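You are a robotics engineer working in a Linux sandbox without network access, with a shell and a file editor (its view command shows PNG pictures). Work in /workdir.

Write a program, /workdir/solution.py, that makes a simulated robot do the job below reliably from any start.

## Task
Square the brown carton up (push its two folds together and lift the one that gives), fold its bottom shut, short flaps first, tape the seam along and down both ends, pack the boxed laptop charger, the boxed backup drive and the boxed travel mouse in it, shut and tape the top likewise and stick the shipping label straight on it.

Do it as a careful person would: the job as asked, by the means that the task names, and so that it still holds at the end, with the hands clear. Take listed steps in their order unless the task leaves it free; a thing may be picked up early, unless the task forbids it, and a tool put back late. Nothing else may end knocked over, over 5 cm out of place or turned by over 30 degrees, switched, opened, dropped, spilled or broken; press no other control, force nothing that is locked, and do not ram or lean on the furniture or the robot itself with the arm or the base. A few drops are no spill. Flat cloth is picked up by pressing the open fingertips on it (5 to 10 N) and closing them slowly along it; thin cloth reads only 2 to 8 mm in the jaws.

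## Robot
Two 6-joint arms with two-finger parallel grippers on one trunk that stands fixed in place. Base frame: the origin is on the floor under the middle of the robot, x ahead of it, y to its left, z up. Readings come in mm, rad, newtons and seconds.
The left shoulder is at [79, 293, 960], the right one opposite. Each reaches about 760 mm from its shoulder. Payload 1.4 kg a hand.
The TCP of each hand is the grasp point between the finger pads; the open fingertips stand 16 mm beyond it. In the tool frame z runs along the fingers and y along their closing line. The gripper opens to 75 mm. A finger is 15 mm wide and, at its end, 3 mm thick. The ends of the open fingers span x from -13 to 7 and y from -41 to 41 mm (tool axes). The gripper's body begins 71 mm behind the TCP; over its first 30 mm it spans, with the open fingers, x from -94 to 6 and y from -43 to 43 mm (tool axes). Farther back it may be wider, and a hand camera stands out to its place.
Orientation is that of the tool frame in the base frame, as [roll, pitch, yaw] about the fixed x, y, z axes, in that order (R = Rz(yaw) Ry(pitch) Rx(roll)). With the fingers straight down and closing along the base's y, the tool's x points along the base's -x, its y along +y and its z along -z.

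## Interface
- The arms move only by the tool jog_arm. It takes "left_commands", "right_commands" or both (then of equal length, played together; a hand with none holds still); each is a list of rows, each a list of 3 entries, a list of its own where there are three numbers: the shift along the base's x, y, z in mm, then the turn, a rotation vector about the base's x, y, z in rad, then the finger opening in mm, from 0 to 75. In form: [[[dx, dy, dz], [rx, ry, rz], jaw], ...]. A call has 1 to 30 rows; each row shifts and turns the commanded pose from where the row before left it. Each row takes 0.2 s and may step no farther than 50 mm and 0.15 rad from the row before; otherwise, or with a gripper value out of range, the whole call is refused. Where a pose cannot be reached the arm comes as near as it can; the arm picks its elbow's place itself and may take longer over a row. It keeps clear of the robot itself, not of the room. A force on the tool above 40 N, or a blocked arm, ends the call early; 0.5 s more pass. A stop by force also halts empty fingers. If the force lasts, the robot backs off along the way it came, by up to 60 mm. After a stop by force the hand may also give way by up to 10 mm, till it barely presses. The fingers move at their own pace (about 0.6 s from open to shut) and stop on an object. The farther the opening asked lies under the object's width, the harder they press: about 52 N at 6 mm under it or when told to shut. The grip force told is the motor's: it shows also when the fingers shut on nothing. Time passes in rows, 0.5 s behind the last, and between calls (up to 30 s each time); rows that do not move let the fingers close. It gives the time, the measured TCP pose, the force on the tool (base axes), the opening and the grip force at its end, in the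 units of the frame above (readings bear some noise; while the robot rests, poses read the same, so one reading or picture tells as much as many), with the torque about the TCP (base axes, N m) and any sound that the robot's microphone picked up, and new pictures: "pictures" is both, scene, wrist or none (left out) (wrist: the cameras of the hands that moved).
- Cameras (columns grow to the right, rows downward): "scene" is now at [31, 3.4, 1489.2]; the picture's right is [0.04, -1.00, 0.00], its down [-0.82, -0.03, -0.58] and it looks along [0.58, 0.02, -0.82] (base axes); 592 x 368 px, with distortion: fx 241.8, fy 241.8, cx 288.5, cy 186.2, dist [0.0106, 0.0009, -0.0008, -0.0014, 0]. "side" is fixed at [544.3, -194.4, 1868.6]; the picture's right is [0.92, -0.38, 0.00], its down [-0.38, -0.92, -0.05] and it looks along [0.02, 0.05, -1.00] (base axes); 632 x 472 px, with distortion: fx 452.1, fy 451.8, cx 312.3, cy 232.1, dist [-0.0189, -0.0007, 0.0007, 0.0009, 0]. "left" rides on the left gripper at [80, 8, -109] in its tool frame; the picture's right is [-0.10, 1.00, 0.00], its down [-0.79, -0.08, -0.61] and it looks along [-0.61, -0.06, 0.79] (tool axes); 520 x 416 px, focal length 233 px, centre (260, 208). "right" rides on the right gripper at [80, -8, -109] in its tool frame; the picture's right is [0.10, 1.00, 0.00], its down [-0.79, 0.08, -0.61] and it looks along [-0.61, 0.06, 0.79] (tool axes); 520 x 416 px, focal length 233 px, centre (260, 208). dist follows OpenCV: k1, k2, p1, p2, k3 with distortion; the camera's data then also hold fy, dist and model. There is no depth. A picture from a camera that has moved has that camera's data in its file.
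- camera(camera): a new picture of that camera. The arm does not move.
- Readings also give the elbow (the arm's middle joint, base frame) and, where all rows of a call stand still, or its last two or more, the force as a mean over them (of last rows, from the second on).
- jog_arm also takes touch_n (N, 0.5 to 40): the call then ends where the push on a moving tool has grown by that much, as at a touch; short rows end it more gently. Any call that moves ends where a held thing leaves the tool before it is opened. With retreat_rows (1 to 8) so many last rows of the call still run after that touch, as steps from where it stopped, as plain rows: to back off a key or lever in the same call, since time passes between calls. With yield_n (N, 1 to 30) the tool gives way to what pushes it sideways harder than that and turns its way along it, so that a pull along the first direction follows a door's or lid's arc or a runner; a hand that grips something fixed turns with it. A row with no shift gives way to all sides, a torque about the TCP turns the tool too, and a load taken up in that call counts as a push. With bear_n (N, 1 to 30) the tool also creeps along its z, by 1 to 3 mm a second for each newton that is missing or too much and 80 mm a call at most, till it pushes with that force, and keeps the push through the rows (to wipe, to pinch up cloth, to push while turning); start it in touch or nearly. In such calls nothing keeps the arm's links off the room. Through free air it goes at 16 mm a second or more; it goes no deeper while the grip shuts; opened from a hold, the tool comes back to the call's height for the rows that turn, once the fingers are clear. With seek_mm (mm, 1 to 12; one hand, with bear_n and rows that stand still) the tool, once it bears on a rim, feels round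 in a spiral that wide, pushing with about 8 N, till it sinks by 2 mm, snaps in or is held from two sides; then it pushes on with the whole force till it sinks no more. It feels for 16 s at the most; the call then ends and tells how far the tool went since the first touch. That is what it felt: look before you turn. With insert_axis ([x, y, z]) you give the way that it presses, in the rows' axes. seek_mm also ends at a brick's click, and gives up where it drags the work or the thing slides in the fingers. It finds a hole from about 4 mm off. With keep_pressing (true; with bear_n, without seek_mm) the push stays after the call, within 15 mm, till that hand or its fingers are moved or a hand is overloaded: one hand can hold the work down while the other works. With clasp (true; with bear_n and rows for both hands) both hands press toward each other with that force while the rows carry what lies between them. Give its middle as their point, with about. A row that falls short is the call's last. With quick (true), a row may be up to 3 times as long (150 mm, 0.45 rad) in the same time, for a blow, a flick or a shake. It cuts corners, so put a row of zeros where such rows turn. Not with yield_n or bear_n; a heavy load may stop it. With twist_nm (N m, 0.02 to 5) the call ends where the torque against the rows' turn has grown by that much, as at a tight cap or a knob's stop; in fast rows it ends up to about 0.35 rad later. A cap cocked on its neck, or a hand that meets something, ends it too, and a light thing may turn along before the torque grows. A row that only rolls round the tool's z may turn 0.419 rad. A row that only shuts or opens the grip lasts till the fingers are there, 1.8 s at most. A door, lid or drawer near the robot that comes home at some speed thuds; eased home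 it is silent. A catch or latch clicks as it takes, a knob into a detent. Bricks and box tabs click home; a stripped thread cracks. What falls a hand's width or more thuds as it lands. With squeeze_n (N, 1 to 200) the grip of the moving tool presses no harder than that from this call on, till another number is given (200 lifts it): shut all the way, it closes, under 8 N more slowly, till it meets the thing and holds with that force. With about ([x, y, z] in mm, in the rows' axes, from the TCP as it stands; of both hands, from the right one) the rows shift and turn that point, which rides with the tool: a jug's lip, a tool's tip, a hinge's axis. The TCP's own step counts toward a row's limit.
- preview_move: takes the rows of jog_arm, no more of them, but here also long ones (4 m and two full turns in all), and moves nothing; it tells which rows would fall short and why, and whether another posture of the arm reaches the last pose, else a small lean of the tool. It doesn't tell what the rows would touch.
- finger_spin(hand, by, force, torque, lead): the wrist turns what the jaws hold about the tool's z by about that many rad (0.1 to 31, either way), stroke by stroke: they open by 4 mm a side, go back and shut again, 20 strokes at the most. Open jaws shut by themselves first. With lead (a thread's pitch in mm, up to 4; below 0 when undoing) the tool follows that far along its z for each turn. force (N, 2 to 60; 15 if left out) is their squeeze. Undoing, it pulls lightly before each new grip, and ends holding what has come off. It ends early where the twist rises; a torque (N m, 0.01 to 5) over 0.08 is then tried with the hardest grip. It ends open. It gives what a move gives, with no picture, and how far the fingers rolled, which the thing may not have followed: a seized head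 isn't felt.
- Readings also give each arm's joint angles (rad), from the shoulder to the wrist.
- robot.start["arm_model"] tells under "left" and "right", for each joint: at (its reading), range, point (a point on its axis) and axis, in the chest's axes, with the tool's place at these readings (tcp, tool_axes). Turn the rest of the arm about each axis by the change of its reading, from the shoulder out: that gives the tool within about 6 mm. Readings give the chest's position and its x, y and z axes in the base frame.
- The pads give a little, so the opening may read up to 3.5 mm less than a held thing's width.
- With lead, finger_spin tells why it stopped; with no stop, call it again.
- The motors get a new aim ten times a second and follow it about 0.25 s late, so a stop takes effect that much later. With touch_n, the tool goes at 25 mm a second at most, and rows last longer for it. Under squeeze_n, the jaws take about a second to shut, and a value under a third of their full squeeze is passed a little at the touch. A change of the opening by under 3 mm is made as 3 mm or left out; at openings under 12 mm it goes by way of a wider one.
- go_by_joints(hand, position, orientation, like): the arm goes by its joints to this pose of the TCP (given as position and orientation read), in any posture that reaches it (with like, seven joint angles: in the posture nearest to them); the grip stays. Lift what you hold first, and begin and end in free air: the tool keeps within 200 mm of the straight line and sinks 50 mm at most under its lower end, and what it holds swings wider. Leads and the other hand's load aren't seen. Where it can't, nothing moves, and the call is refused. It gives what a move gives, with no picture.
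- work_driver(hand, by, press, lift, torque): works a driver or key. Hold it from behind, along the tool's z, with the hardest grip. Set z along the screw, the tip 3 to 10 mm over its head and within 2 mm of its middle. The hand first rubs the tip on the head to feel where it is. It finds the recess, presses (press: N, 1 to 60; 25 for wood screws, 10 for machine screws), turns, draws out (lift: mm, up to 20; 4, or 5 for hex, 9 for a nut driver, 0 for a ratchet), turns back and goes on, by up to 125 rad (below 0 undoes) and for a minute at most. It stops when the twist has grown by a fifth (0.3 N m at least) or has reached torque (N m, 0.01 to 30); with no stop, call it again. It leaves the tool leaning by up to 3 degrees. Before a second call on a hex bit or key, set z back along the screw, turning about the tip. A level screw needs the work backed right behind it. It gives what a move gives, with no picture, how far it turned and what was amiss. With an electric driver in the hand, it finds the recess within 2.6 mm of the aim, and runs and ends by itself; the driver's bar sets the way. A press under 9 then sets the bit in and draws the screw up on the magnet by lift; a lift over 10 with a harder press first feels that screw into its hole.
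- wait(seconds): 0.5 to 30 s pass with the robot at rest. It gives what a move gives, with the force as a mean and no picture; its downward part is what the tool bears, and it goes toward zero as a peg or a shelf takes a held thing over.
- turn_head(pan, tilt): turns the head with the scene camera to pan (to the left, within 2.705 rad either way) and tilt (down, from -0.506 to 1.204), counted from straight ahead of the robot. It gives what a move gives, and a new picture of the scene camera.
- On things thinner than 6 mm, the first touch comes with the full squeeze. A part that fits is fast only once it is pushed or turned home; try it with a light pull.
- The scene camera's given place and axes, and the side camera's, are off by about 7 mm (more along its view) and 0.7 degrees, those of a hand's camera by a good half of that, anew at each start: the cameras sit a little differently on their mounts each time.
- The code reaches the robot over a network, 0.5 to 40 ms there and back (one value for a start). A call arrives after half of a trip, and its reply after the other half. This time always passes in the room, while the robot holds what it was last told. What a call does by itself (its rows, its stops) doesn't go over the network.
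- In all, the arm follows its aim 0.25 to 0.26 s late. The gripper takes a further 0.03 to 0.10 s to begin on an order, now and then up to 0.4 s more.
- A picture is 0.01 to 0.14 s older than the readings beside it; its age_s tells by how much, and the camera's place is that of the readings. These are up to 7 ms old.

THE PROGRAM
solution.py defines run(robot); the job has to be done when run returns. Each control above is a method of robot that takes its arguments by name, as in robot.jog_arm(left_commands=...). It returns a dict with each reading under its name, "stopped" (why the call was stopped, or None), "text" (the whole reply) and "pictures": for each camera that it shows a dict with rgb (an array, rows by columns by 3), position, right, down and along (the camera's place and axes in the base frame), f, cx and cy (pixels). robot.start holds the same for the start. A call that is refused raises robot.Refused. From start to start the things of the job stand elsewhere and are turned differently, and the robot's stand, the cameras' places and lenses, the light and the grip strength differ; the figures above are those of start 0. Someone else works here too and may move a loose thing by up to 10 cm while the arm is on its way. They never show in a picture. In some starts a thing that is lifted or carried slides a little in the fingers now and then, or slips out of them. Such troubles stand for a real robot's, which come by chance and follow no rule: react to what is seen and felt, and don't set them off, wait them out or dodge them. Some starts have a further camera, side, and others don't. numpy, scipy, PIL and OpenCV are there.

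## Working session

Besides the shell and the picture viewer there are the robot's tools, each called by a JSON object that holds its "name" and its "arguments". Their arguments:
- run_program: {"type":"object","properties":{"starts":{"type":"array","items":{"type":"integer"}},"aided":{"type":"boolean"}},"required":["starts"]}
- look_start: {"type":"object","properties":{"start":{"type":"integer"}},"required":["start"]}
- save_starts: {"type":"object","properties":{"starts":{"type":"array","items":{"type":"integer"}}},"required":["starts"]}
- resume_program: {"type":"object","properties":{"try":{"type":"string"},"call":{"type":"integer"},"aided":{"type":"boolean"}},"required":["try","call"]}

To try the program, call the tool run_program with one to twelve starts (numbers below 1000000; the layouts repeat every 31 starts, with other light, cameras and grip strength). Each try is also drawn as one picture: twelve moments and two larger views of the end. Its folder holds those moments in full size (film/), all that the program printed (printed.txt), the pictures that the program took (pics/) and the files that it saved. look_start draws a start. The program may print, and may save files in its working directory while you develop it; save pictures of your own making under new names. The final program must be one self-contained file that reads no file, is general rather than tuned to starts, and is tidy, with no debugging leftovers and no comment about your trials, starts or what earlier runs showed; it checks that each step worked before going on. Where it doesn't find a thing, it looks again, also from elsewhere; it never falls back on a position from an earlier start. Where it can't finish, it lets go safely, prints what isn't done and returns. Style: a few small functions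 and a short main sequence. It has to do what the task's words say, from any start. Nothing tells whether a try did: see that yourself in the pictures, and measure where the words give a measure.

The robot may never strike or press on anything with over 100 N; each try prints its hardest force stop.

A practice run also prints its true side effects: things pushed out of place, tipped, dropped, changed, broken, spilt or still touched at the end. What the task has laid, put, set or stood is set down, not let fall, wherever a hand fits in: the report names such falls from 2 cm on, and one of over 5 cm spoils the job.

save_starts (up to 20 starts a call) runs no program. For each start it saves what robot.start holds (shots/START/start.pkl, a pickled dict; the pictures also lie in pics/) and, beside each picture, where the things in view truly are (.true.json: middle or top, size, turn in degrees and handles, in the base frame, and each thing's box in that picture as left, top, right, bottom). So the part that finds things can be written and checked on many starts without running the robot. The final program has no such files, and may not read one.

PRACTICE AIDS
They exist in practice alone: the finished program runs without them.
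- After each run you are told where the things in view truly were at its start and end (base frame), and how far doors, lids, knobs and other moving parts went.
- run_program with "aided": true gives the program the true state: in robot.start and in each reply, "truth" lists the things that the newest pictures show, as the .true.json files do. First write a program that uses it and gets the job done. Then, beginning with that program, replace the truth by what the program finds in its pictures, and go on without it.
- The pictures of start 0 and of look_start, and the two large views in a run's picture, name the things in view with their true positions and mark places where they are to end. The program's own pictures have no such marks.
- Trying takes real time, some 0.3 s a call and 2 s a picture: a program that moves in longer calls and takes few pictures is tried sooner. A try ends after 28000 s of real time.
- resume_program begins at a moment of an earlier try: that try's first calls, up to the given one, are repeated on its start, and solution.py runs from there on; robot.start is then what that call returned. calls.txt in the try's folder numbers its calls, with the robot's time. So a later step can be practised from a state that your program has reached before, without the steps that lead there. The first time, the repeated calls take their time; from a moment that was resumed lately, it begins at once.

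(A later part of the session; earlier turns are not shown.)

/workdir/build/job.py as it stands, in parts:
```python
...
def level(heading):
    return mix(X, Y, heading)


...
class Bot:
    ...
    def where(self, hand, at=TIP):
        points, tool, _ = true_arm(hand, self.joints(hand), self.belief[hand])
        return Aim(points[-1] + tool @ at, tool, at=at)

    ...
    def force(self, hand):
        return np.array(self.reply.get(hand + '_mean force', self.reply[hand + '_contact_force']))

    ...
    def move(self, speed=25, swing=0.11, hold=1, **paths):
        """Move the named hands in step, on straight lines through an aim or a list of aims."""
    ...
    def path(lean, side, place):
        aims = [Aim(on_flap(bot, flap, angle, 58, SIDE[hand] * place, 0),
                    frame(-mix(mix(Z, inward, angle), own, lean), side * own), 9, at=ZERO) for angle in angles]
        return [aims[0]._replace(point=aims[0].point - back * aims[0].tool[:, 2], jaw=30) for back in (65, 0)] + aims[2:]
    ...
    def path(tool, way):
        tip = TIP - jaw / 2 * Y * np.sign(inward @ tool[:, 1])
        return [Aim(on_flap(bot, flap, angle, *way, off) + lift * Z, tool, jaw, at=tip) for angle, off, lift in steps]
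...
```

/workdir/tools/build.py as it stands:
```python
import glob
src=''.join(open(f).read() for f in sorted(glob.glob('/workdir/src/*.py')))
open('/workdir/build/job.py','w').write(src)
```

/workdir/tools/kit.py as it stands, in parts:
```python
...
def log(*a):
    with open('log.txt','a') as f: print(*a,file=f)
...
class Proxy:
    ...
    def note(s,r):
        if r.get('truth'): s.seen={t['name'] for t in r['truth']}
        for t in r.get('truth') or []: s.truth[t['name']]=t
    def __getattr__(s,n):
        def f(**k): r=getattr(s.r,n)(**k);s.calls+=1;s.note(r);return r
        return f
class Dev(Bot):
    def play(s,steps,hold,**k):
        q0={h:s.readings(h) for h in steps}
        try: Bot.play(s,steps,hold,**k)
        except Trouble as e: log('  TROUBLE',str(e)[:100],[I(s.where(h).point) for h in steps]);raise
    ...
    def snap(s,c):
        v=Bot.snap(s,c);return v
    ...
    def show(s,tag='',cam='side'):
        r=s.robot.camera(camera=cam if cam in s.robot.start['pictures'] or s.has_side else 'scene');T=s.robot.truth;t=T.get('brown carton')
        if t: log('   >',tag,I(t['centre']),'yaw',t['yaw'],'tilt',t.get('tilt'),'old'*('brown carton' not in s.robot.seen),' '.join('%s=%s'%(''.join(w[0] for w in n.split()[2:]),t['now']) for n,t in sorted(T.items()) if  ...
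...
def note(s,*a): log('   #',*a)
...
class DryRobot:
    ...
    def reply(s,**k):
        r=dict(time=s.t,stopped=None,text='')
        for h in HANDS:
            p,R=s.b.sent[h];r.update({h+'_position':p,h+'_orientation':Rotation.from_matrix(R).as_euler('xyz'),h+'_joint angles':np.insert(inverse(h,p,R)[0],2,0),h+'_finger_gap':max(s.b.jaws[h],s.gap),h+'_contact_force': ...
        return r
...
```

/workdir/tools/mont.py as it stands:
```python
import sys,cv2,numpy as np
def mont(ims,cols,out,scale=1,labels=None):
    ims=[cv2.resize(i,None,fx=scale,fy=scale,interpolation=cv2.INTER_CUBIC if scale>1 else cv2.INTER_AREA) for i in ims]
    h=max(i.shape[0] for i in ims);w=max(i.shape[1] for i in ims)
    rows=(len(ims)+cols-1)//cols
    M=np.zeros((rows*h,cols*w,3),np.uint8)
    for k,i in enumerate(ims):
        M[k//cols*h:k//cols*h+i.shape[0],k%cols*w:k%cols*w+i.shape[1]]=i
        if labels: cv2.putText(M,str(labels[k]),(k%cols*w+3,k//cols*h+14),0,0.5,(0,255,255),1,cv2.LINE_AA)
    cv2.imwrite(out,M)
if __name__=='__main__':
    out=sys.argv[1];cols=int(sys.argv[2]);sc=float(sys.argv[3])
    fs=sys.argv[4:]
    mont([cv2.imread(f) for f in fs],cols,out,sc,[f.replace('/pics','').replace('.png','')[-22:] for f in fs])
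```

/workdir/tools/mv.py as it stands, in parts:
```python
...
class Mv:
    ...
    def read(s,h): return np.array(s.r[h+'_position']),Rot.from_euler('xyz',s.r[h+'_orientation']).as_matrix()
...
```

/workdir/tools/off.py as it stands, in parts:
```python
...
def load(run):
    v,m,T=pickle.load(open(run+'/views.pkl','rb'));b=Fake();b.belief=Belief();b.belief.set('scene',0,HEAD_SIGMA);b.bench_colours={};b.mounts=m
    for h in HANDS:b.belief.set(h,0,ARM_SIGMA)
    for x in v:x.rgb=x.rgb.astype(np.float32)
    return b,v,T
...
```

```bash
cd /workdir; cat src/30_things.py src/50_survey.py src/62_square.py
```

```text
# ---------------------------------------------------------------- the things' shapes

ITEMS = {'charger': ('blue', 120, 55, 34), 'drive': ('green', 100, 52, 24), 'mouse': ('orange', 95, 56, 36)}
LONG, SHORT, FLAP, BOARD = 210.0, 150.0, 76.0, 3.5
WALL = 91.0
UPSIDE_DOWN, UPRIGHT = WALL + FLAP, WALL + BOARD


def placed(pose):
    """Origin on the bench and the two level axes of a pose [x, y, turn, ...]."""
    return on_bench(pose), level(pose[2]), level(pose[2] + 90)


def mat_shape(pose):
    origin, u, v = placed(pose)
    return [slab('mat', origin, 179.7 * u, 179.7 * v, 0.1 * Z)]


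def item_shape(name, pose):
    colour, length, width, height = ITEMS[name]
    origin, u, v = placed(pose)
    return [slab(colour, origin, (length - 0.7) / 2 * u, (width - 0.7) / 2 * v, (height - 0.5) * Z)]


def creases(pose):
    """The four creases of the lying carton [x, y, turn, opening]: the low fold first, the high third."""
    origin, u, _ = placed(pose)
    low, up = origin - LONG / 2 * u + BOARD * Z, SHORT * mix(u, Z, pose[3])
    return [low, low + LONG * u, low + LONG * u + up, low + up]


def tube_shape(pose):
    """The carton lying on a long wall; its bottom flaps point toward -v."""
    v, corners, solids = placed(pose)[2], creases(pose), []
    for k, (a, b) in enumerate(zip(corners, corners[1:] + corners[:1])):
        along, half = unit(b - a), WALL / 2 - 4 * (k % 2)
        skin = BOARD * np.cross(v, along)
        solids.append(slab('card', (a + b) / 2, (b - a) / 2, half * v, skin))
        solids.append(slab('card', (a + b) / 2, (b - a) / 2 - 3 * along, (half + FLAP) * v, skin))
    return solids


def flat_shape(pose):
    return tube_shape([*pose[:3], 2])


def hinges(rim, pose):
    """Middle, half length and inward direction of the upper hinges of the standing carton.

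    The pose is [x, y, turn, skew, then the four flaps' angles]; turn is the heading of its
    left end, and the hinges come in the order left, right, near, far.
    """
    middle, along, across = on_bench(pose, rim), level(pose[2]), level(pose[2] - 90 + pose[3])
    ends = [(middle + side * (LONG + BOARD) / 2 * along - 4 * Z, SHORT / 2 * across, side * np.cross(across, Z))
            for side in (1, -1)]
    return ends + [(middle - side * (SHORT + BOARD) / 2 * across, LONG / 2 * along, side * np.cross(along, Z))
                   for side in (1, -1)]


def box_shape(rim, pose):
    solids = []
    for (middle, half, inward), angle in zip(hinges(rim, pose), pose[4:]):
        drop, flap = (middle[2] - BENCH) / 2 * Z, FLAP / 2 * mix(Z, inward, angle)
        skin = BOARD * mix(-inward, Z, angle)
        solids.append(slab('card', middle - drop + BOARD / 2 * inward, half, drop, -BOARD * inward))
        solids.append(slab('card', middle + flap - skin / 2, half - 3 * unit(half), flap, skin))
    return solids


def gun_shape(pose):
    """The tape gun on its side, about the roll's middle; u runs from the handle to the roller."""
    origin, u, v = placed(pose)
    ring = np.array([mix(u, v, angle) for angle in range(0, 360, 20)])
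    return [prism('tape', origin + 4 * Z + 54 * ring, 50 * Z), prism('red', origin + 53 * Z + 38.3 * ring, 2 * Z),
            slab('red', origin - 127 * u - 26.5 * v + 14 * Z, 64 * u, 10.5 * v, 30 * Z)]


def feeder_shape(pose):
    """The label feeder and the label on it, about the label's middle; u runs across the label."""
    origin, u, v = placed(pose)
    return [slab('dark', origin + 26 * v, 60 * u, 59 * v, 74 * Z),
            slab('white', origin + 75 * Z, 38.5 * u, 57.5 * v, 0.1 * Z)]


# ---------------------------------------------------------------- finding things

LOOKOUTS = {
    'left': [[-0.03, 0.17, 2.35, -0.34, 1.0, -1.58], [0.64, 0.64, 1.41, 0.59, 0.81, -1.64],
             [0.65, 1.04, 0.84, 0.46, 1.23, 0.03], [1.21, 0.63, 1.3, 1.11, 2.16, -1.3],
             [0.98, 1.06, 0.77, 0.91, 2.31, -1.88], [1.0, 1.0, 0.81, 1.01, 2.31, 1.01],
             [0.66, 0.42, 1.81, 0.23, 1.72, 1.69], [0.4, -0.5, 2.54, 0.35, 1.58, 0.11],
             [0.03, 0.64, 1.8, 1.19, 0.57, 1.04]],
    'right': [[0.24, 0.37, 1.76, 0.7, 1.55, 0.54], [0.57, 1.12, 0.78, 1.3, 0.82, 0.99],
              [0.09, 0.38, 1.93, 0.4, 0.84, 1.42], [0.79, 0.51, 1.96, -0.41, 2.04, 1.45],
              [-0.49, -0.04, 2.5, -0.18, 1.44, 0.9], [-0.36, -0.24, 2.64, 0.09, 0.91, -0.82],
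              [0.2, 0.77, 1.14, 1.11, 0.85, -1.86], [-0.37, 0.2, 1.89, 1.07, 1.54, -1.78],
              [0.94, 0.85, 1.26, 0.44, 2.17, -1.37]]}


def look_around(bot):
    """Pictures from the head, and from each hand in postures that span its joints."""
    bot.travel(left=REST, right=REST)
    views = [bot.snap('scene')]
    for hand in HANDS:
        for joints in LOOKOUTS[hand]:
            bot.travel(hold=2, **{hand: np.array(joints)})
            views.append(bot.snap(hand))
        bot.travel(**{hand: REST})
    return views


SOUGHT = {
    'mat': (mat_shape, 0, range(-45, 45, 3)),
    'carton': (flat_shape, 8, range(-150, 30, 3)),
    'gun': (gun_shape, 48, range(-180, 180, 6)),
    'feeder': (feeder_shape, 75, range(-174, 0, 6)),
    **{name: (partial(item_shape, name), size[3] - 4, range(0, 180, 6)) for name, size in ITEMS.items()}}


def find(bot, views, name):
    """Search the pictures for a thing, and believe it to be where it shows best."""
    shape, height, turns = SOUGHT[name]
    pose, score = search(views, shape, height, turns)
    bot.belief.set(name, pose, [10, 10, 6], shape)
    return score


def survey(bot, views):
    for camera in ('scene',) + HANDS:
        bot.bench_colours[camera] = np.median([v.bench_colour() for v in views if v.camera == camera], 0)
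    for view in views:
        view.classify(bot.bench_colours[view.camera])
    scores = {name: find(bot, views[:1], name) for name in ('mat', 'carton')}
    refine(bot.belief, views, (32, 24, 16, 10, 6), rough=True)
    scores.update({name: find(bot, views, name) for name in ('gun', 'feeder', *ITEMS)})
    bot.belief.set('carton', [*bot.belief['carton'], 2], [10, 10, 6, 0.3], tube_shape)
    return scores, refine(bot.belief, views, (12, 8, 6, 4, 4))


def watch(bot, name, target, slack, distance=260):
    """Look at a thing that may have moved by about slack, from the head and both hands."""
    bot.belief.loosen(name, slack)
    for hand in HANDS:
        go(bot, hand, REST)
    views = [bot.snap('scene')]
    for hand in HANDS:
        go(bot, hand, choose(bot, hand, pointing_at(hand, target, distance), [obstacles(bot)],
                             [bot.where(other_hand(hand))])[0])
    bot.move(hold=1, **{hand: bot.shifted(hand) for hand in HANDS})
    views += [bot.snap(hand) for hand in HANDS]
    refine(bot.belief, views, (40, 28, 20, 14), [name], rough=True)
    return views, refine(bot.belief, views, (10, 6, 4, 4), ['mat', name])[name]


def glance(bot, hand, name, slack, reaches=(16, 10, 6, 4)):
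    """Correct the belief by a picture from the hand as it hovers over a thing."""
    bot.belief.loosen(name, slack)
    return refine(bot.belief, [bot.snap(hand)], reaches)[name]


# ---------------------------------------------------------------- squaring the carton up

def lower_tip(tool, jaw):
    return TIP - (jaw / 2 + 3) * Y * np.sign(tool[2, 1])


def toward_low_fold(pose, slope):
    """Frame of the right hand as it works on the high fold."""
    heading = min(pose[2] + 180, 72)
    return frame(mix(level(heading), -Z, slope), level(heading + 90))


def stop_low_fold(bot):
    """Stand the left fingertips on the bench, as a stop for the low fold."""
    pose = bot.belief['carton']
    _, u, v = placed(pose)
    tool = frame(mix(u, -Z, 55), -v)
    stop = Aim(on_bench(creases(pose)[0] - 11 * u), tool, 0, at=lower_tip(tool, 0))
    go(bot, 'left', stop._replace(point=stop.point + 70 * Z))
    bot.move(15, left=stop._replace(point=stop.point + 6 * Z))
    bot.move(5, left=stop._replace(force=-3 * Z))
    bot.move(left=stop._replace(force=6 * u - 16 * Z))


def crack(bot, push):
    """Push the high fold toward the stop with a finger's edge, and lift it till the carton gives."""
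    pose = bot.belief['carton']
    u = level(pose[2])
    high, tool = creases(pose)[2], toward_low_fold(pose, 55)
    under = lower_tip(tool, 0)
    edge, beside = 2 * TIP - under, on_bench(high + 18 * u)
    go(bot, 'right', Aim(beside + 70 * Z, tool, 0, at=under))
    bot.move(15, right=Aim(beside + 6 * Z, tool, at=under))
    bot.move(5, right=Aim(beside - 3 * Z, tool, None, -2 * Z, under))
    height = high[2] + 0.5 + bot.where('right', under).point[2] - BENCH
    for _ in range(4):
        bot.move(12, hold=0, right=Aim(high + 30 * u + Z, tool, at=edge))
        bot.move(7, right=[Aim(high + out * u, tool, at=edge) for out in (25, -15)])
        miss = bot.where('right', edge).point[2] - height
        if abs(miss) < 1.3:
            break
        high[2] -= 0.8 * miss
    for force in (7, push):
        start = bot.where('right', edge).point
        bot.move(right=Aim(start, tool, None, -force * u - Z, edge))
    for angle in (8, 14, 20, 26, 36, 46):
        given = np.linalg.norm(bot.where('right', edge).point - start + 360 * u) < 349
        if angle < 30 or given:
            point = start + SHORT * (mix(u, Z, angle) - mix(u, Z, 2))
            bot.move(8, right=Aim(point, tool, None, -(6 if given else push) * mix(u, Z, angle / 2.5), edge))
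    bot.move(12, right=Aim(start + 8 * u + 25 * Z, tool, at=edge))
    bot.move(right=Aim(start + 30 * u + 80 * Z, tool, 34, at=edge))
    bot.belief.mean[bot.belief.slots['carton'][3]] = 16 if given else 2
    glance(bot, 'right', 'carton', [5, 5, 2, 6], (30, 20, 12, 6, 4))
    bot.note('cracked', given, bot.belief['carton'])
    return bot.belief['carton'][3] > 7


def fold_over(bot):
    """Fork the high fold and swing it up and well past square, so that it springs back to square."""
    pose = bot.belief['carton']
    u = level(pose[2])
    foot = creases(pose)[1]

    def fork(angle, force, out=0):
        slope = max(50, np.degrees(np.arccos(0.65 * np.sin(np.radians(angle)))) * (angle > 90))
        tool = toward_low_fold(pose, slope)
        point = foot + (153 - min(22, 4 + angle / 2)) * mix(u, Z, angle) + 2 * mix(-Z, u, angle)
        return Aim(point + out * u, tool, 34, force, lower_tip(tool, 28))
    bot.move(15, right=[fork(pose[3], ZERO, 25), fork(pose[3], ZERO), fork(pose[3], -5 * u)])
    bot.move(10, right=[fork(angle, -5 * u) for angle in np.linspace(pose[3], 75, 5)[1:]]
             + [fork(90, -4 * u - 8 * Z)])
    bot.move(left=bot.shifted('left', -6 * u + 4 * Z, force=ZERO))
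    bot.move(left=bot.shifted('left', -70 * u + 100 * Z))
    go(bot, 'left', REST)
    bot.move(10, right=[fork(angle, -2 * u - 12 * Z) for angle in (105, 120, 130, 140)])
    bot.show('over')
    bot.move(12, right=[fork(angle, -6 * Z) for angle in (125, 110, 95)] + [fork(88, ZERO)])
    bot.move(15, right=bot.shifted('right', 60 * u + 45 * Z))
    bot.belief.mean[bot.belief.slots['carton'][3]] = 87
    bot.note('tube', watch(bot, 'carton', on_bench(pose, 80), [10, 10, 5, 5])[1], bot.belief['carton'])


def tip_up(bot, place):
    """Lift the squared carton by its upper long bottom flap, and stand it on its top flaps."""
    pose = bot.belief['carton']
    ahead = placed(pose)[2]
    hinge = np.mean(creases(pose)[2:], 0) + BOARD / 2 * Z - WALL / 2 * ahead

    def pinch(hinge, ahead, slope, jaw=None):
        tool = frame(mix(ahead, -Z, slope), np.cross(ahead, Z))
        return Aim(hinge - 42 * tool[:, 2], tool, jaw, at=ZERO)
    go(bot, 'left', REST)
    go(bot, 'right', pinch(hinge - 85 * ahead + 30 * Z, ahead, 35, 75))
    bot.move(15, right=[pinch(hinge - back * ahead - down * Z, ahead, 32) for back, down in ((75, 12), (0, 12), (0, 0))])
    if not 0.7 < bot.grip('right', 0) < 8:
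        bot.note('gap', bot.gap('right'))
    bot.move(12, right=pinch(hinge + 50 * Z + 10 * ahead, ahead, 55))
    ahead = level(place[2] - 90)
    foot = on_bench(place) - 78 * ahead
    bot.move(12, hold=2, right=pinch(foot + 244 * mix(Z, ahead, 8), ahead, 72))
    bot.move(8, right=[pinch(foot + 228 * mix(Z, ahead, angle), ahead, 72) for angle in (12, 22, 32, 40)])
    bot.grip('right', 40)
    bot.move(15, right=bot.shifted('right', 70 * Z - 45 * ahead))
    bot.belief.set('carton', [*place, 0, 0, 0, 0, -12], [1] * 8, partial(box_shape, UPSIDE_DOWN))
```

```bash
cd /workdir; cat tools/last.py tools/lg; cat runs/048_start1/log.txt; cat runs/049_start1/solution.py runs/049_start1/log.txt; python3 tools/last.py 3 3 1 '' 050
```

```text
import sys,glob,os,subprocess
# last.py N cols scale [pattern] [run]
n,cols,sc=sys.argv[1:4];pat=sys.argv[4] if len(sys.argv)>4 else ''
run=sys.argv[5] if len(sys.argv)>5 else sorted(glob.glob('/workdir/runs/*'))[-1]
fs=[f for f in sorted(glob.glob(run+'/pics/*.png')) if any(p in os.path.basename(f) for p in pat.split(','))][-int(n):]
subprocess.run(['python3','/workdir/tools/mont.py','/workdir/v/g.png',cols,sc]+fs);print(run,[os.path.basename(f) for f in fs])
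#!/bin/bash
cut -c1-${2:-200} $(ls -d /workdir/runs/* | tail -1)/log.txt | tail -${1:-60} | sed -E 's/ +/ /g; s/\[ /[/g; s/\.0([],  ])/\1/g'
go:779 436 r [ 345 -670  856] e [-5 -1  2] [-1  0  1] F [0 0 1] g60 
   # gun fit 0.7476635514018691
take_gun:884 439 r [ 338 -668  769] e [-5  3  0] [0 0 0] F [ 0 -1  1] g60 
take_gun:885 440 r [ 340 -670  768] e [-4  1 -1] [0 0 0] F [-1  2  1] g22 
take_gun:889 442 r [ 340 -670  809] e [-4  1 -5] [0 0 0] F [ 0  0 -5] g22 
run:7 444 r [ 371 -736 1016] e [ 27 -65   2] [-20  -9   1] F [ 1 -2 -3] g22 !!-21
run:8 451 r [ 489 -331  944] e [-7 -1 -5] [ 0  1 -1] F [ 2 -1 -2] g22 
MARK gun up call 217 t 451.6
run:10 454 r [ 471 -275  846] e [-4 -2 -3] [-1  0  1] F [ 1 -1 -4] g22 
   >  [ 358 -177  861] yaw -70.0 tilt 90  bbf=90.3 btf=6.9 fbf=90.3 ftf=-5.0 lbf=90.0 lw=87.9 rbf=90.0 
run:11 456 r [ 473 -272  846] e [ 0 -7 -3] [-1 -1  0] F [ 0 -3 -6] g22 
   >  [ 358 -177  861] yaw -70.0 tilt 90  bbf=90.3 btf=6.9 fbf=90.3 ftf=-5.0 lbf=90.0 lw=87.9 rbf=90.0 
run:12 458 r [ 475 -270  896] e [ 3 -5 -3] [-1 -1  0] F [ 1 -3 -5] g22 
   >  [ 358 -177  861] yaw -70.0 tilt 90  bbf=90.3 btf=6.9 fbf=90.3 ftf=-5.0 lbf=90.0 lw=87.9 rbf=90.0 
run:13 463 r [ 472 -261  917] e [ 27 -72  -4] [-11  -5  -3] F [ 2 -6  2] g22 
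   >  [ 359 -177  861] yaw -70.0 tilt 90  bbf=90.3 btf=7.1 fbf=90.3 ftf=-5.3 lbf=90.0 lw=87.9 rbf=90.0 
import sys; sys.path.insert(0,'/workdir/tools')
from kit import *
@guard
def run(b):
    m=level(b.belief['carton'][2]);R=partial(roller_aim,b)
    def at():
        p=b.where('right',R(0,0,0).at).point-R(0,0,0).point;log('      roller',(p@m).round(1),(p@np.cross(m,Z)).round(1),p[2].round(1),b.force('right'))
    b.move(15,right=[R(-150,-60,8),R(-128,-60,8)])
    b.move(5,right=[R(-120,-60,8),R(-120,-60,8,3*m)]);at()
    b.move(6,right=R(-120,-30,8,3*m));at()
    b.move(6,right=R(-120,0,8,3*m+2*Z));at()
    for s,h,f in[(-118,10,2*m+3*Z),(-112,15,3*m+2*Z),(-100,14,4*m),(-85,12,4*m-2*Z),(-60,12,4*m-4*Z),(-40,12,4*m-4*Z),(-20,12,4*m-4*Z)]:
        b.move(6,right=R(s,h,8,f));at()
    b.show();b.mark('half')
run:8 454 r [ 471 -275  846] e [-4 -2 -3] [-1  0  1] F [ 1 -1 -3] g22 
run:9 456 r [ 473 -270  845] e [ 0 -5 -4] [-1 -1  0] F [ 1 -4 -4] g22 
      roller -125.0 -1.7 -63.8 [ 1.1 -4.2 -3.6]
run:10 457 r [ 475 -270  876] e [ 3 -5 -3] [-1 -1  0] F [ 2 -3 -6] g22 
      roller -125.5 0.9 -32.9 [ 2.2 -2.6 -5.7]
run:11 459 r [ 481 -261  918] e [9 4 9] [ 1 -2  1] F [ 0 -2 -3] g22 
      roller -119.1 9.8 9.0 [-0.2 -1.9 -2.8]
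run:13 460 r [ 467 -241  927] e [-5 22  9] [4 0 2] F [ 0  0 -6] g22 
      roller -95.6 3.1 18.7 [-0.1  0.  -5.7]
run:13 462 r [ 455 -225  931] e [-14  33   7] [5 1 2] F [ 0  0 -5] g22 
      roller -76.5 -2.5 22.2 [ 0.2 -0.1 -4.6]
run:13 463 r [ 439 -206  928] e [-26  40   5] [6 3 3] F [ 2  0 -2] g22 
      roller -53.8 -11.2 18.9 [ 1.9 -0.3 -2.3]
run:13 464 r [ 431 -196  923] e [-30  36   2] [6 4 3] F [ 2 -1 -2] g22 
      roller -40.7 -15.5 13.8 [ 1.9 -0.7 -2.4]
run:13 466 r [ 418 -171  922] e [-34  38   1] [6 4 3] F [ 1 -1  0] g22 
      roller -13.1 -19.2 12.9 [ 1.2 -0.8 -0.3]
run:13 467 r [ 413 -153  922] e [-33  36   1] [6 4 3] F [ 0 -1  0] g22 
      roller 5.2 -18.4 13.1 [-0.3 -0.8 -0.1]
run:13 469 r [ 407 -135  923] e [-31  35   2] [5 4 3] F [1 0 0] g22 
      roller 23.9 -17.4 14.5 [ 1.3 -0.3  0.2]
   >  [ 358 -177  861] yaw -70.0 tilt 90  bbf=90.3 btf=6.9 fbf=90.3 ftf=-5.0 lbf=90.0 lw=87.9 rbf=90.0 
MARK half call 230 t 470.0
050 []Traceback (most recent call last):
  File "/workdir/tools/mont.py", line 14, in <module>
    mont([cv2.imread(f) for f in fs],cols,out,sc,[f.replace('/pics','').replace('.png','')[-22:] for f in fs])
    ~~~~^^^^^^^^^^^^^^^^^^^^^^^^^^^^^^^^^^^^^^^^^^^^^^^^^^^^^^^^^^^^^^^^^^^^^^^^^^^^^^^^^^^^^^^^^^^^^^^^^^^^^^
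  File "/workdir/tools/mont.py", line 4, in mont
    h=max(i.shape[0] for i in ims);w=max(i.shape[1] for i in ims)
ValueError: max() iterable argument is empty
```

View /workdir/v/g.png

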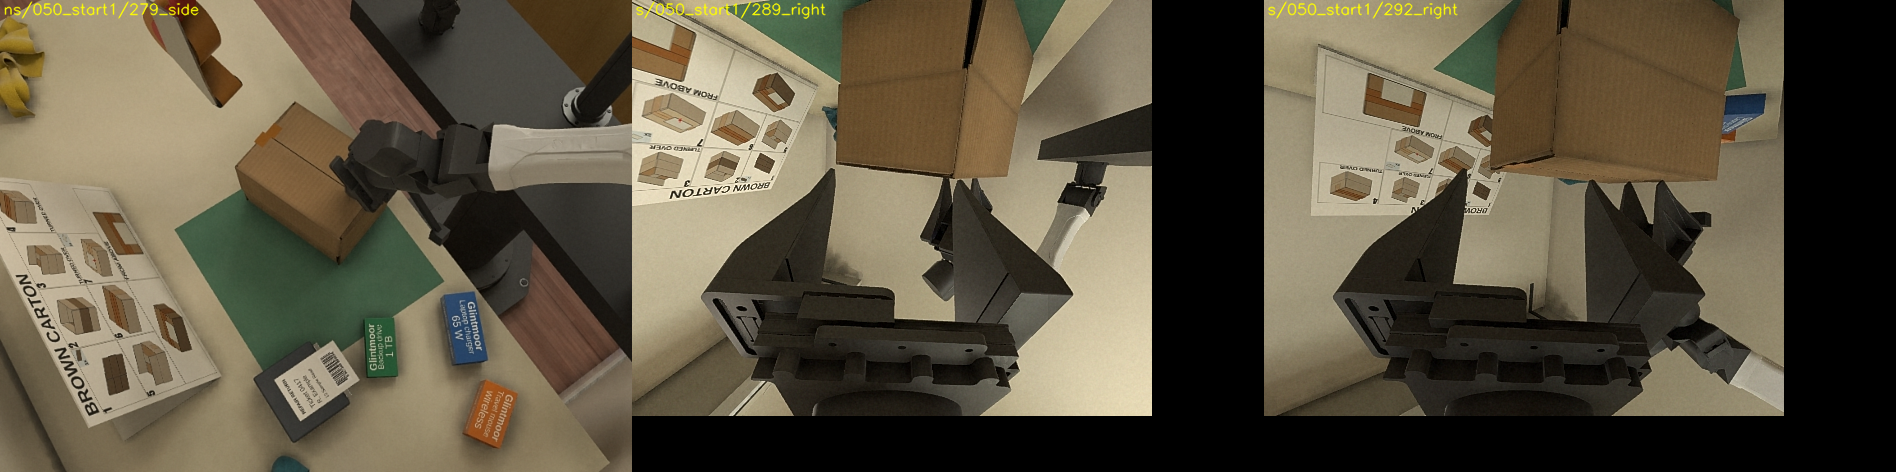

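```bash
cd /workdir; python3 - <<'E'
import re
s=open('tools/kit.py').read()
s=s.replace("def f(**k): r=getattr(s.r,n)(**k);s.calls+=1;s.note(r);return r",
"""def f(**k):
            r=getattr(s.r,n)(**k);s.calls+=1;s.note(r)
            for l in r.get('text','').split('\\n'):
                if any(w in l.lower() for w in('sound','heard','microphone')): log('   ~',l[:150])
            return r""")
open('tools/kit.py','w').write(s)
E
cat > solution.py <<'E'
import sys; sys.path.insert(0,'/workdir/tools')
from kit import *
@guard
def run(b):
    m=level(b.belief['carton'][2]);R=partial(roller_aim,b)
    def at():
        p=b.where('right',R(0,0,0).at).point-R(0,0,0).point;log('      roller',(p@m).round(1),(p@np.cross(m,Z)).round(1),p[2].round(1),b.force('right'))
    b.move(15,right=[R(-100,40,0)]);at();log(b.reply['text'])
    b.move(5,right=[R(-100,12,0)]);at()
    b.move(5,right=[R(-100,12,0,-8*Z)]);at();b.show()
    for s in(-90,-80,-70,-60):
        b.move(5,right=[R(s,12,0,-8*Z)]);at()
    b.show()
    b.move(5,right=[R(-60,12,0),R(-60,40,0)]);at();b.show()
    b.move(15,right=[R(-190,40,0)]);at();b.show()
    b.move(15,right=[R(-150,-60,20),R(-128,-60,20)]);at()
    b.move(5,right=[R(-120,-60,20),R(-120,-60,20,7*m)]);at();b.show()
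    for h in(-50,-40,-30,-20):
        b.move(5,right=[R(-120,h,20,7*m)]);at()
    b.move(5,right=[R(-120,-20,20)]);at()
    b.move(15,right=[R(-190,-20,20),R(-190,40,0)]);at();b.show();b.snap('scene')
E
python3 tools/build.py
```

```text
(no output)
```

{"name": "resume_program", "arguments": {"try": "048_start1", "call": 217, "aided": true}}

```text
start 1: the program ran to its end; ended at 479 s after 24 calls; force stops 0; side effects: carton back bottom is still touched; carton front bottom is still touched; ct gun is still touched; picture: runs/051_start1/film.png
truly, at the start (base frame, mm): brown carton middle [450.0, -115.0, 742.0], turned -90.0 degrees; boxed laptop charger middle [350.0, 186.0, 757.0], turned 62.0 degrees; brown carton inside top [410.0, -115.0, 818.0], turned -90.0 degrees; boxed backup drive middle [489.0, 132.0, 752.0], turned -122.0 degrees; boxed travel mouse middle [402.0, 323.0, 758.0], turned 32.0 degrees; shipping label middle [614.0, 120.0, 815.0], turned -90.0 degrees; brown carton left bottom flap middle [370.0, -85.0, 748.0], turned to 0.0 degrees (shut 90.0, open 0.0); brown carton front bottom flap middle [366.0, -115.0, 742.0], turned to 0.0 degrees (shut 90.0, open 0.0); brown carton left wall middle [450.0, -85.0, 748.0], turned to 2.0 degrees (shut 90.0, open 0.0); brown carton back bottom flap middle [366.0, -265.0, 751.0], turned to 0.0 degrees (shut 90.0, open 0.0); brown carton back wall middle [450.0, -265.0, 751.0], turned to 178.0 degrees (shut 90.0, open 0.0); brown carton left top flap middle [530.0, -85.0, 748.0], turned to 0.0 degrees (shut 90.0, open 0.0); brown carton front top flap middle [534.0, -115.0, 742.0], turned to 0.0 degrees (shut 90.0, open 0.0); brown carton back top flap middle [534.0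, -265.0, 751.0], turned to 0.0 degrees (shut 90.0, open 0.0); label feeder middle [640.0, 120.0, 777.0], turned -90.0 degrees
truly, at the end (base frame, mm): brown carton middle [359.0, -177.0, 861.0], turned -70.0 degrees; boxed laptop charger middle [350.0, 186.0, 757.0], turned 62.0 degrees; brown carton inside top [432.0, -151.0, 901.0], turned -70.0 degrees; boxed backup drive middle [489.0, 132.0, 752.0], turned -122.0 degrees; boxed travel mouse middle [402.0, 323.0, 758.0], turned 32.0 degrees; shipping label middle [614.0, 120.0, 815.0], turned -90.0 degrees; brown carton left bottom flap middle [408.0, -89.0, 903.0], turned to 90.0 degrees (shut 90.0, open 0.0); brown carton left wall middle [396.0, -53.0, 861.0], turned to 87.9 degrees (shut 90.0, open 0.0); brown carton front bottom flap middle [395.0, -164.0, 907.0], turned to 90.3 degrees (shut 90.0, open 0.0); brown carton back bottom flap middle [470.0, -143.0, 907.0], turned to 90.3 degrees (shut 90.0, open 0.0); red tape gun middle [508.0, -374.0, 1087.0], turned 32.0 degrees; brown carton back wall middle [506.0, -130.0, 861.0], turned to 92.1 degrees (shut 90.0, open 0.0); brown carton left top flap middle [396.0, -53.0, 781.0], turned to 0.2 degrees (shut 90.0, open 0.0); brown carton right bottom flap middle [457.0, -218.0, 903.0], turned to 90.0 degrees (shut 90.0, open 0.0); brown carton front top flap middle [356.0, -178.0, 778.0], turned to -5.6 degrees (shut 90.0, open 0.0); brown carton back top flap middle [501.0, -132.0, 778.0], turned to 7.4 degrees (shut 90.0, open 0.0)
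truly, parts that move: brown carton left bottom flap turns from 90 (shut) to 0 (open) degrees: 0 at the start, 0 to 129.8 on the way, 90 at the end; brown carton front bottom flap turns from 90 (shut) to 0 (open) degrees: 0 at the start, -6.2 to 90.3 on the way, 90.3 at the end; brown carton left wall turns from 90 (shut) to 0 (open) degrees: 2 at the start, 2 to 135 on the way, 87.9 at the end; brown carton back bottom flap turns from 90 (shut) to 0 (open) degrees: 0 at the start, -25 to 90.3 on the way, 90.3 at the end; brown carton back wall turns from 90 (shut) to 0 (open) degrees: 178 at the start, 45 to 178 on the way, 92.1 at the end; brown carton left top flap turns from 90 (shut) to 0 (open) degrees: 0 at the start, 0 to 3.4 on the way, 0.2 at the end; brown carton front top flap turns from 90 (shut) to 0 (open) degrees: 0 at the start, -5.6 to 4.7 on the way, -5.6 at the end; brown carton back top flap turns from 90 (shut) to 0 (open) degrees: 0 at the start, -0.8 to 7.4 on the way, 7.4 at the end
```

```bash
cd /workdir; tools/lg 80 160; python3 tools/last.py 7 4 0.75
```

```text
run:8 454 r [458 -244 948] e [-7 2 -1] [0 1 1] F [1 0 -3] g22 
 roller -95.8 -6.1 38.8 [1.2 -0.5 -2.6]
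time: 453.6
left_position: [401.2, -74.8, 913.7]
left_orientation: [-3.125, 0.677, 1.864]
left_contact_force: [-1.9, -0.5, 16.1]
left_ft_torque: [-0.16, 0.08, 0.03]
left_finger_gap: 44.6
left_gripper_force: 0.4
left_joint angles: [0.759, 0.55, 0, 1.475, 0.517, 1.239, -0.421]
left_elbow: [173.8, 191, 1184.9]
right_position: [476.1, -271.3, 1148]
right_orientation: [3.119, 1.164, -2.824]
right_contact_force: [1.2, -0.5, -2.6]
right_ft_torque: [0.08, 0.08, 0.03]
right_finger_gap: 21.8
right_gripper_force: 57.3
right_joint angles: [-0.059, -0.159, 0, 1.71, 0.457, 1.203, -0.157]
right_elbow: [38.1, -299.1, 1221]
right joints allow a turn about the tool's z of: [2.269, -1.92]
chest position: [-0.2, 0, 959.8]
chest axes: [[1, 0, 0.0002], [0, 1, 0], [-0.0002, 0, 1]]
head pan, tilt: [0.068, 1.105]
run:9 456 r [464 -245 924] e [-1 1 3] [0 0 0] F [1 0 -1] g22 
 roller -98.2 -0.9 14.9 [1.1 -0.4 -0.7]
 ~ heard: rip
run:10 457 r [467 -246 923] e [2 0 2] [0 -1 0] F [0 -2 8] g22 
 roller -100.3 1.6 14.2 [-0.2 -1.5 8.4]
 > [359 -177 861] yaw -70 tilt 90 bbf=90.3 btf=7.3 fbf=90.3 ftf=-5.5 lbf=90 lw=87.9 rbf=90 
run:12 458 r [467 -241 923] e [5 -4 2] [-1 -2 0] F [0 -2 7] g22 
 roller -95.9 3.4 14.4 [-0.2 -2.2 6.7]
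 ~ heard: rip
run:12 459 r [467 -236 923] e [8 -9 3] [-2 -2 0] F [0 -1 5] g22 
 roller -91.2 4.3 14.6 [0.5 -0.8 5.4]
run:12 460 r [465 -228 924] e [10 -11 3] [-2 -2 0] F [1 -1 6] g22 
 roller -83.4 5.8 15.1 [1.3 -1.3 6.2]
run:12 461 r [463 -220 924] e [11 -11 3] [-2 -3 0] F [1 0 7] g22 
 roller -74.1 6.1 15.1 [0.6 -0.3 6.8]
 > [359 -177 861] yaw -70 tilt 90 bbf=90.3 btf=7.4 fbf=90.3 ftf=-5.6 lbf=90 lw=87.9 rbf=90 
 ~ heard: rip
run:14 464 r [454 -211 950] e [2 -2 1] [-1 -1 0] F [-3 0 -7] g22 
 roller -62.9 1.2 41.4 [-2.8 0.3 -6.7]
 > [359 -177 861] yaw -70 tilt 90 bbf=90.3 btf=7.4 fbf=90.3 ftf=-5.6 lbf=90 lw=87.9 rbf=90 
 ~ heard: snap
run:15 466 r [496 -333 950] e [-1 -2 1] [0 -1 -1] F [-2 1 -5] g22 
 roller -191.7 -1.3 41.1 [-1.8 1.3 -5.2]
 > [359 -177 861] yaw -70 tilt 90 bbf=90.3 btf=7.4 fbf=90.3 ftf=-5.6 lbf=90 lw=87.9 rbf=90 
run:16 469 r [472 -274 845] e [-3 -2 -3] [-1 0 1] F [2 -2 -3] g22 
 roller -128.8 -3.5 -63.5 [1.7 -2.1 -3. ]
run:17 470 r [473 -269 846] e [1 -4 -3] [-1 -1 0] F [3 -7 -2] g22 
 roller -123.9 -0.5 -62.9 [3.3 -7.3 -2.2]
 > [359 -177 861] yaw -70 tilt 90 bbf=90.3 btf=7.4 fbf=90.3 ftf=-5.6 lbf=90 lw=87.9 rbf=90 
run:19 472 r [472 -268 852] e [0 -3 -6] [-1 -1 0] F [2 -7 -6] g22 
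 roller -122.7 -0.9 -56.3 [2. -6.9 -6.4]
run:19 473 r [472 -267 861] e [-1 -2 -7] [-1 -1 0] F [3 -5 -6] g22 
 roller -121.8 -1.4 -47.4 [3.2 -4.6 -6.5]
 ~ heard: rip
run:19 474 r [473 -267 873] e [0 -3 -6] [-1 -1 0] F [4 -6 -6] g22 
 roller -122.4 -0.7 -36.2 [3.5 -6. -5.5]
run:19 475 r [471 -267 882] e [-1 -2 -7] [-1 -1 0] F [2 -6 -6] g22 
 roller -121.6 -1.6 -26.8 [1.7 -6.1 -6.3]
run:20 476 r [473 -270 884] e [1 -6 -5] [-1 -1 0] F [1 -2 -4] g22 
 roller -125.4 -1.3 -25.1 [1.4 -2. -3.7]
run:21 479 r [498 -326 949] e [2 4 0] [0 -1 1] F [0 0 -5] g22 
 roller -186.4 3.1 40.2 [0.3 0.4 -4.6]
 > [359 -177 861] yaw -70 tilt 90 bbf=90.3 btf=7.4 fbf=90.3 ftf=-5.6 lbf=90 lw=87.9 rbf=90 
/workdir/runs/051_start1 ['259_side.png', '264_side.png', '266_side.png', '268_side.png', '271_side.png', '279_side.png', '280_scene.png']
```

View /workdir/v/g.png

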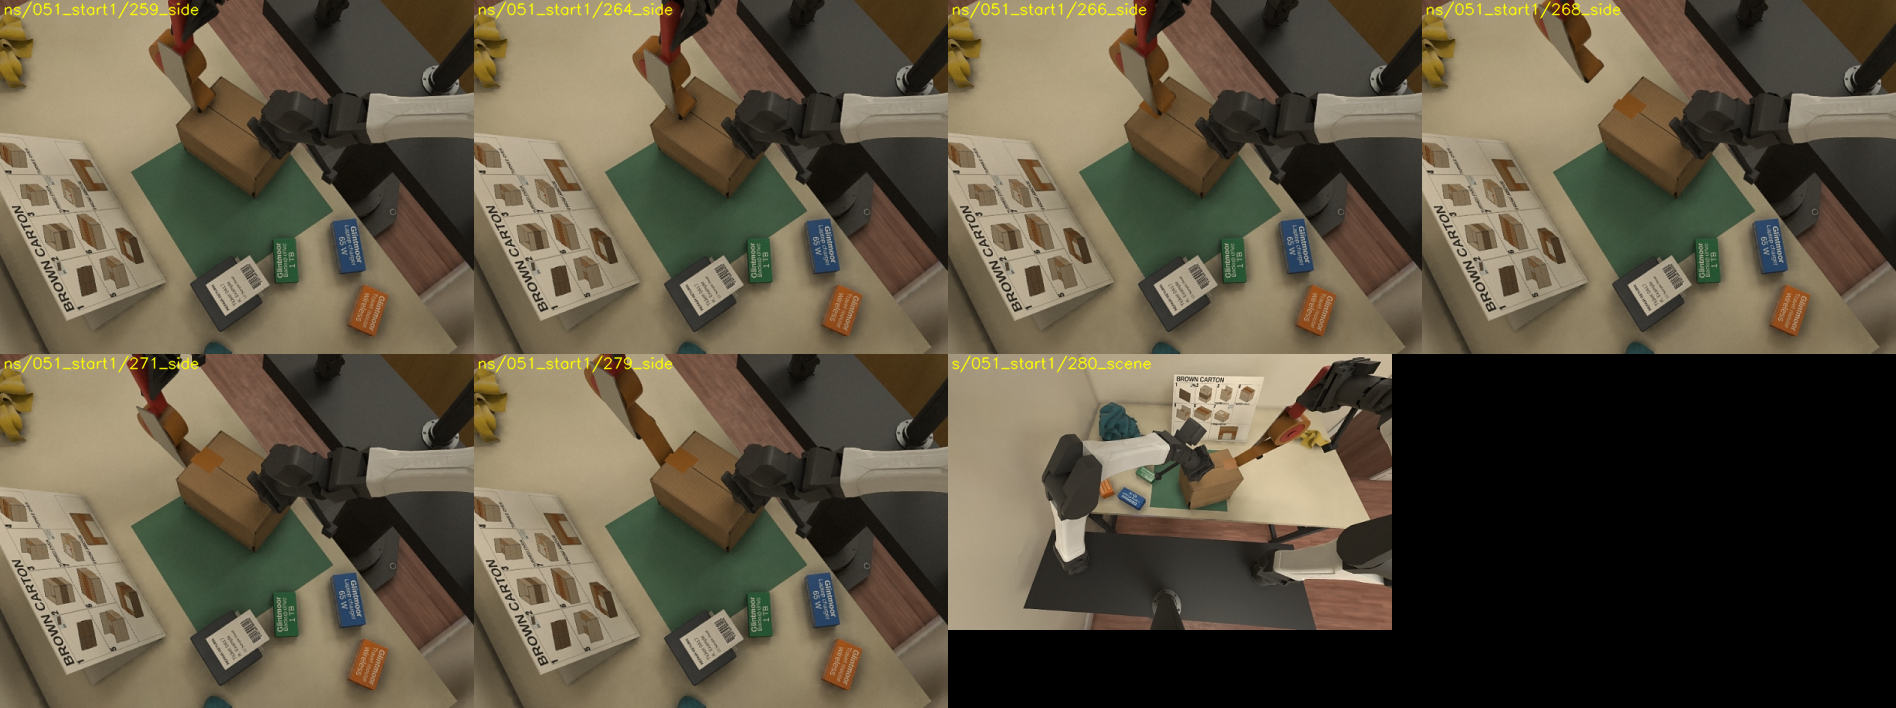

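```bash
cd /workdir; python3 - <<'E'
import cv2,numpy as np
r='runs/051_start1/pics/'
ims=[cv2.resize(cv2.imread(r+f)[0:200,140:360],None,fx=2.2,fy=2.2,interpolation=cv2.INTER_CUBIC) for f in('266_side.png','268_side.png','279_side.png')]
s=cv2.resize(cv2.imread(r+'280_scene.png')[50:220,290:490],(518,440),interpolation=cv2.INTER_CUBIC)
cv2.imwrite('v/g.png',np.hstack(ims+[s]))
E
ls runs/051_start1/film; python3 - <<'E'
import pickle
d=pickle.load(open('/workdir/shots/1/start.pkl','rb'));print(d.keys())
E
```

```text
00_0s.png
01_31s.png
02_53s.png
03_86s.png
04_123s.png
05_149s.png
06_189s.png
07_224s.png
08_285s.png
09_360s.png
10_428s.png
11_479s.png
dict_keys(['stopped', 'text', 'time', 'left_position', 'left_orientation', 'left_contact_force', 'left_ft_torque', 'left_finger_gap', 'left_gripper_force', 'left_joint angles', 'left_elbow', 'right_position', 'right_orientation', 'right_contact_force', 'right_ft_torque', 'right_finger_gap', 'right_gripper_force', 'right_joint angles', 'right_elbow', 'chest position', 'chest axes', 'head pan, tilt', 'pictures', 'arm_model'])
```

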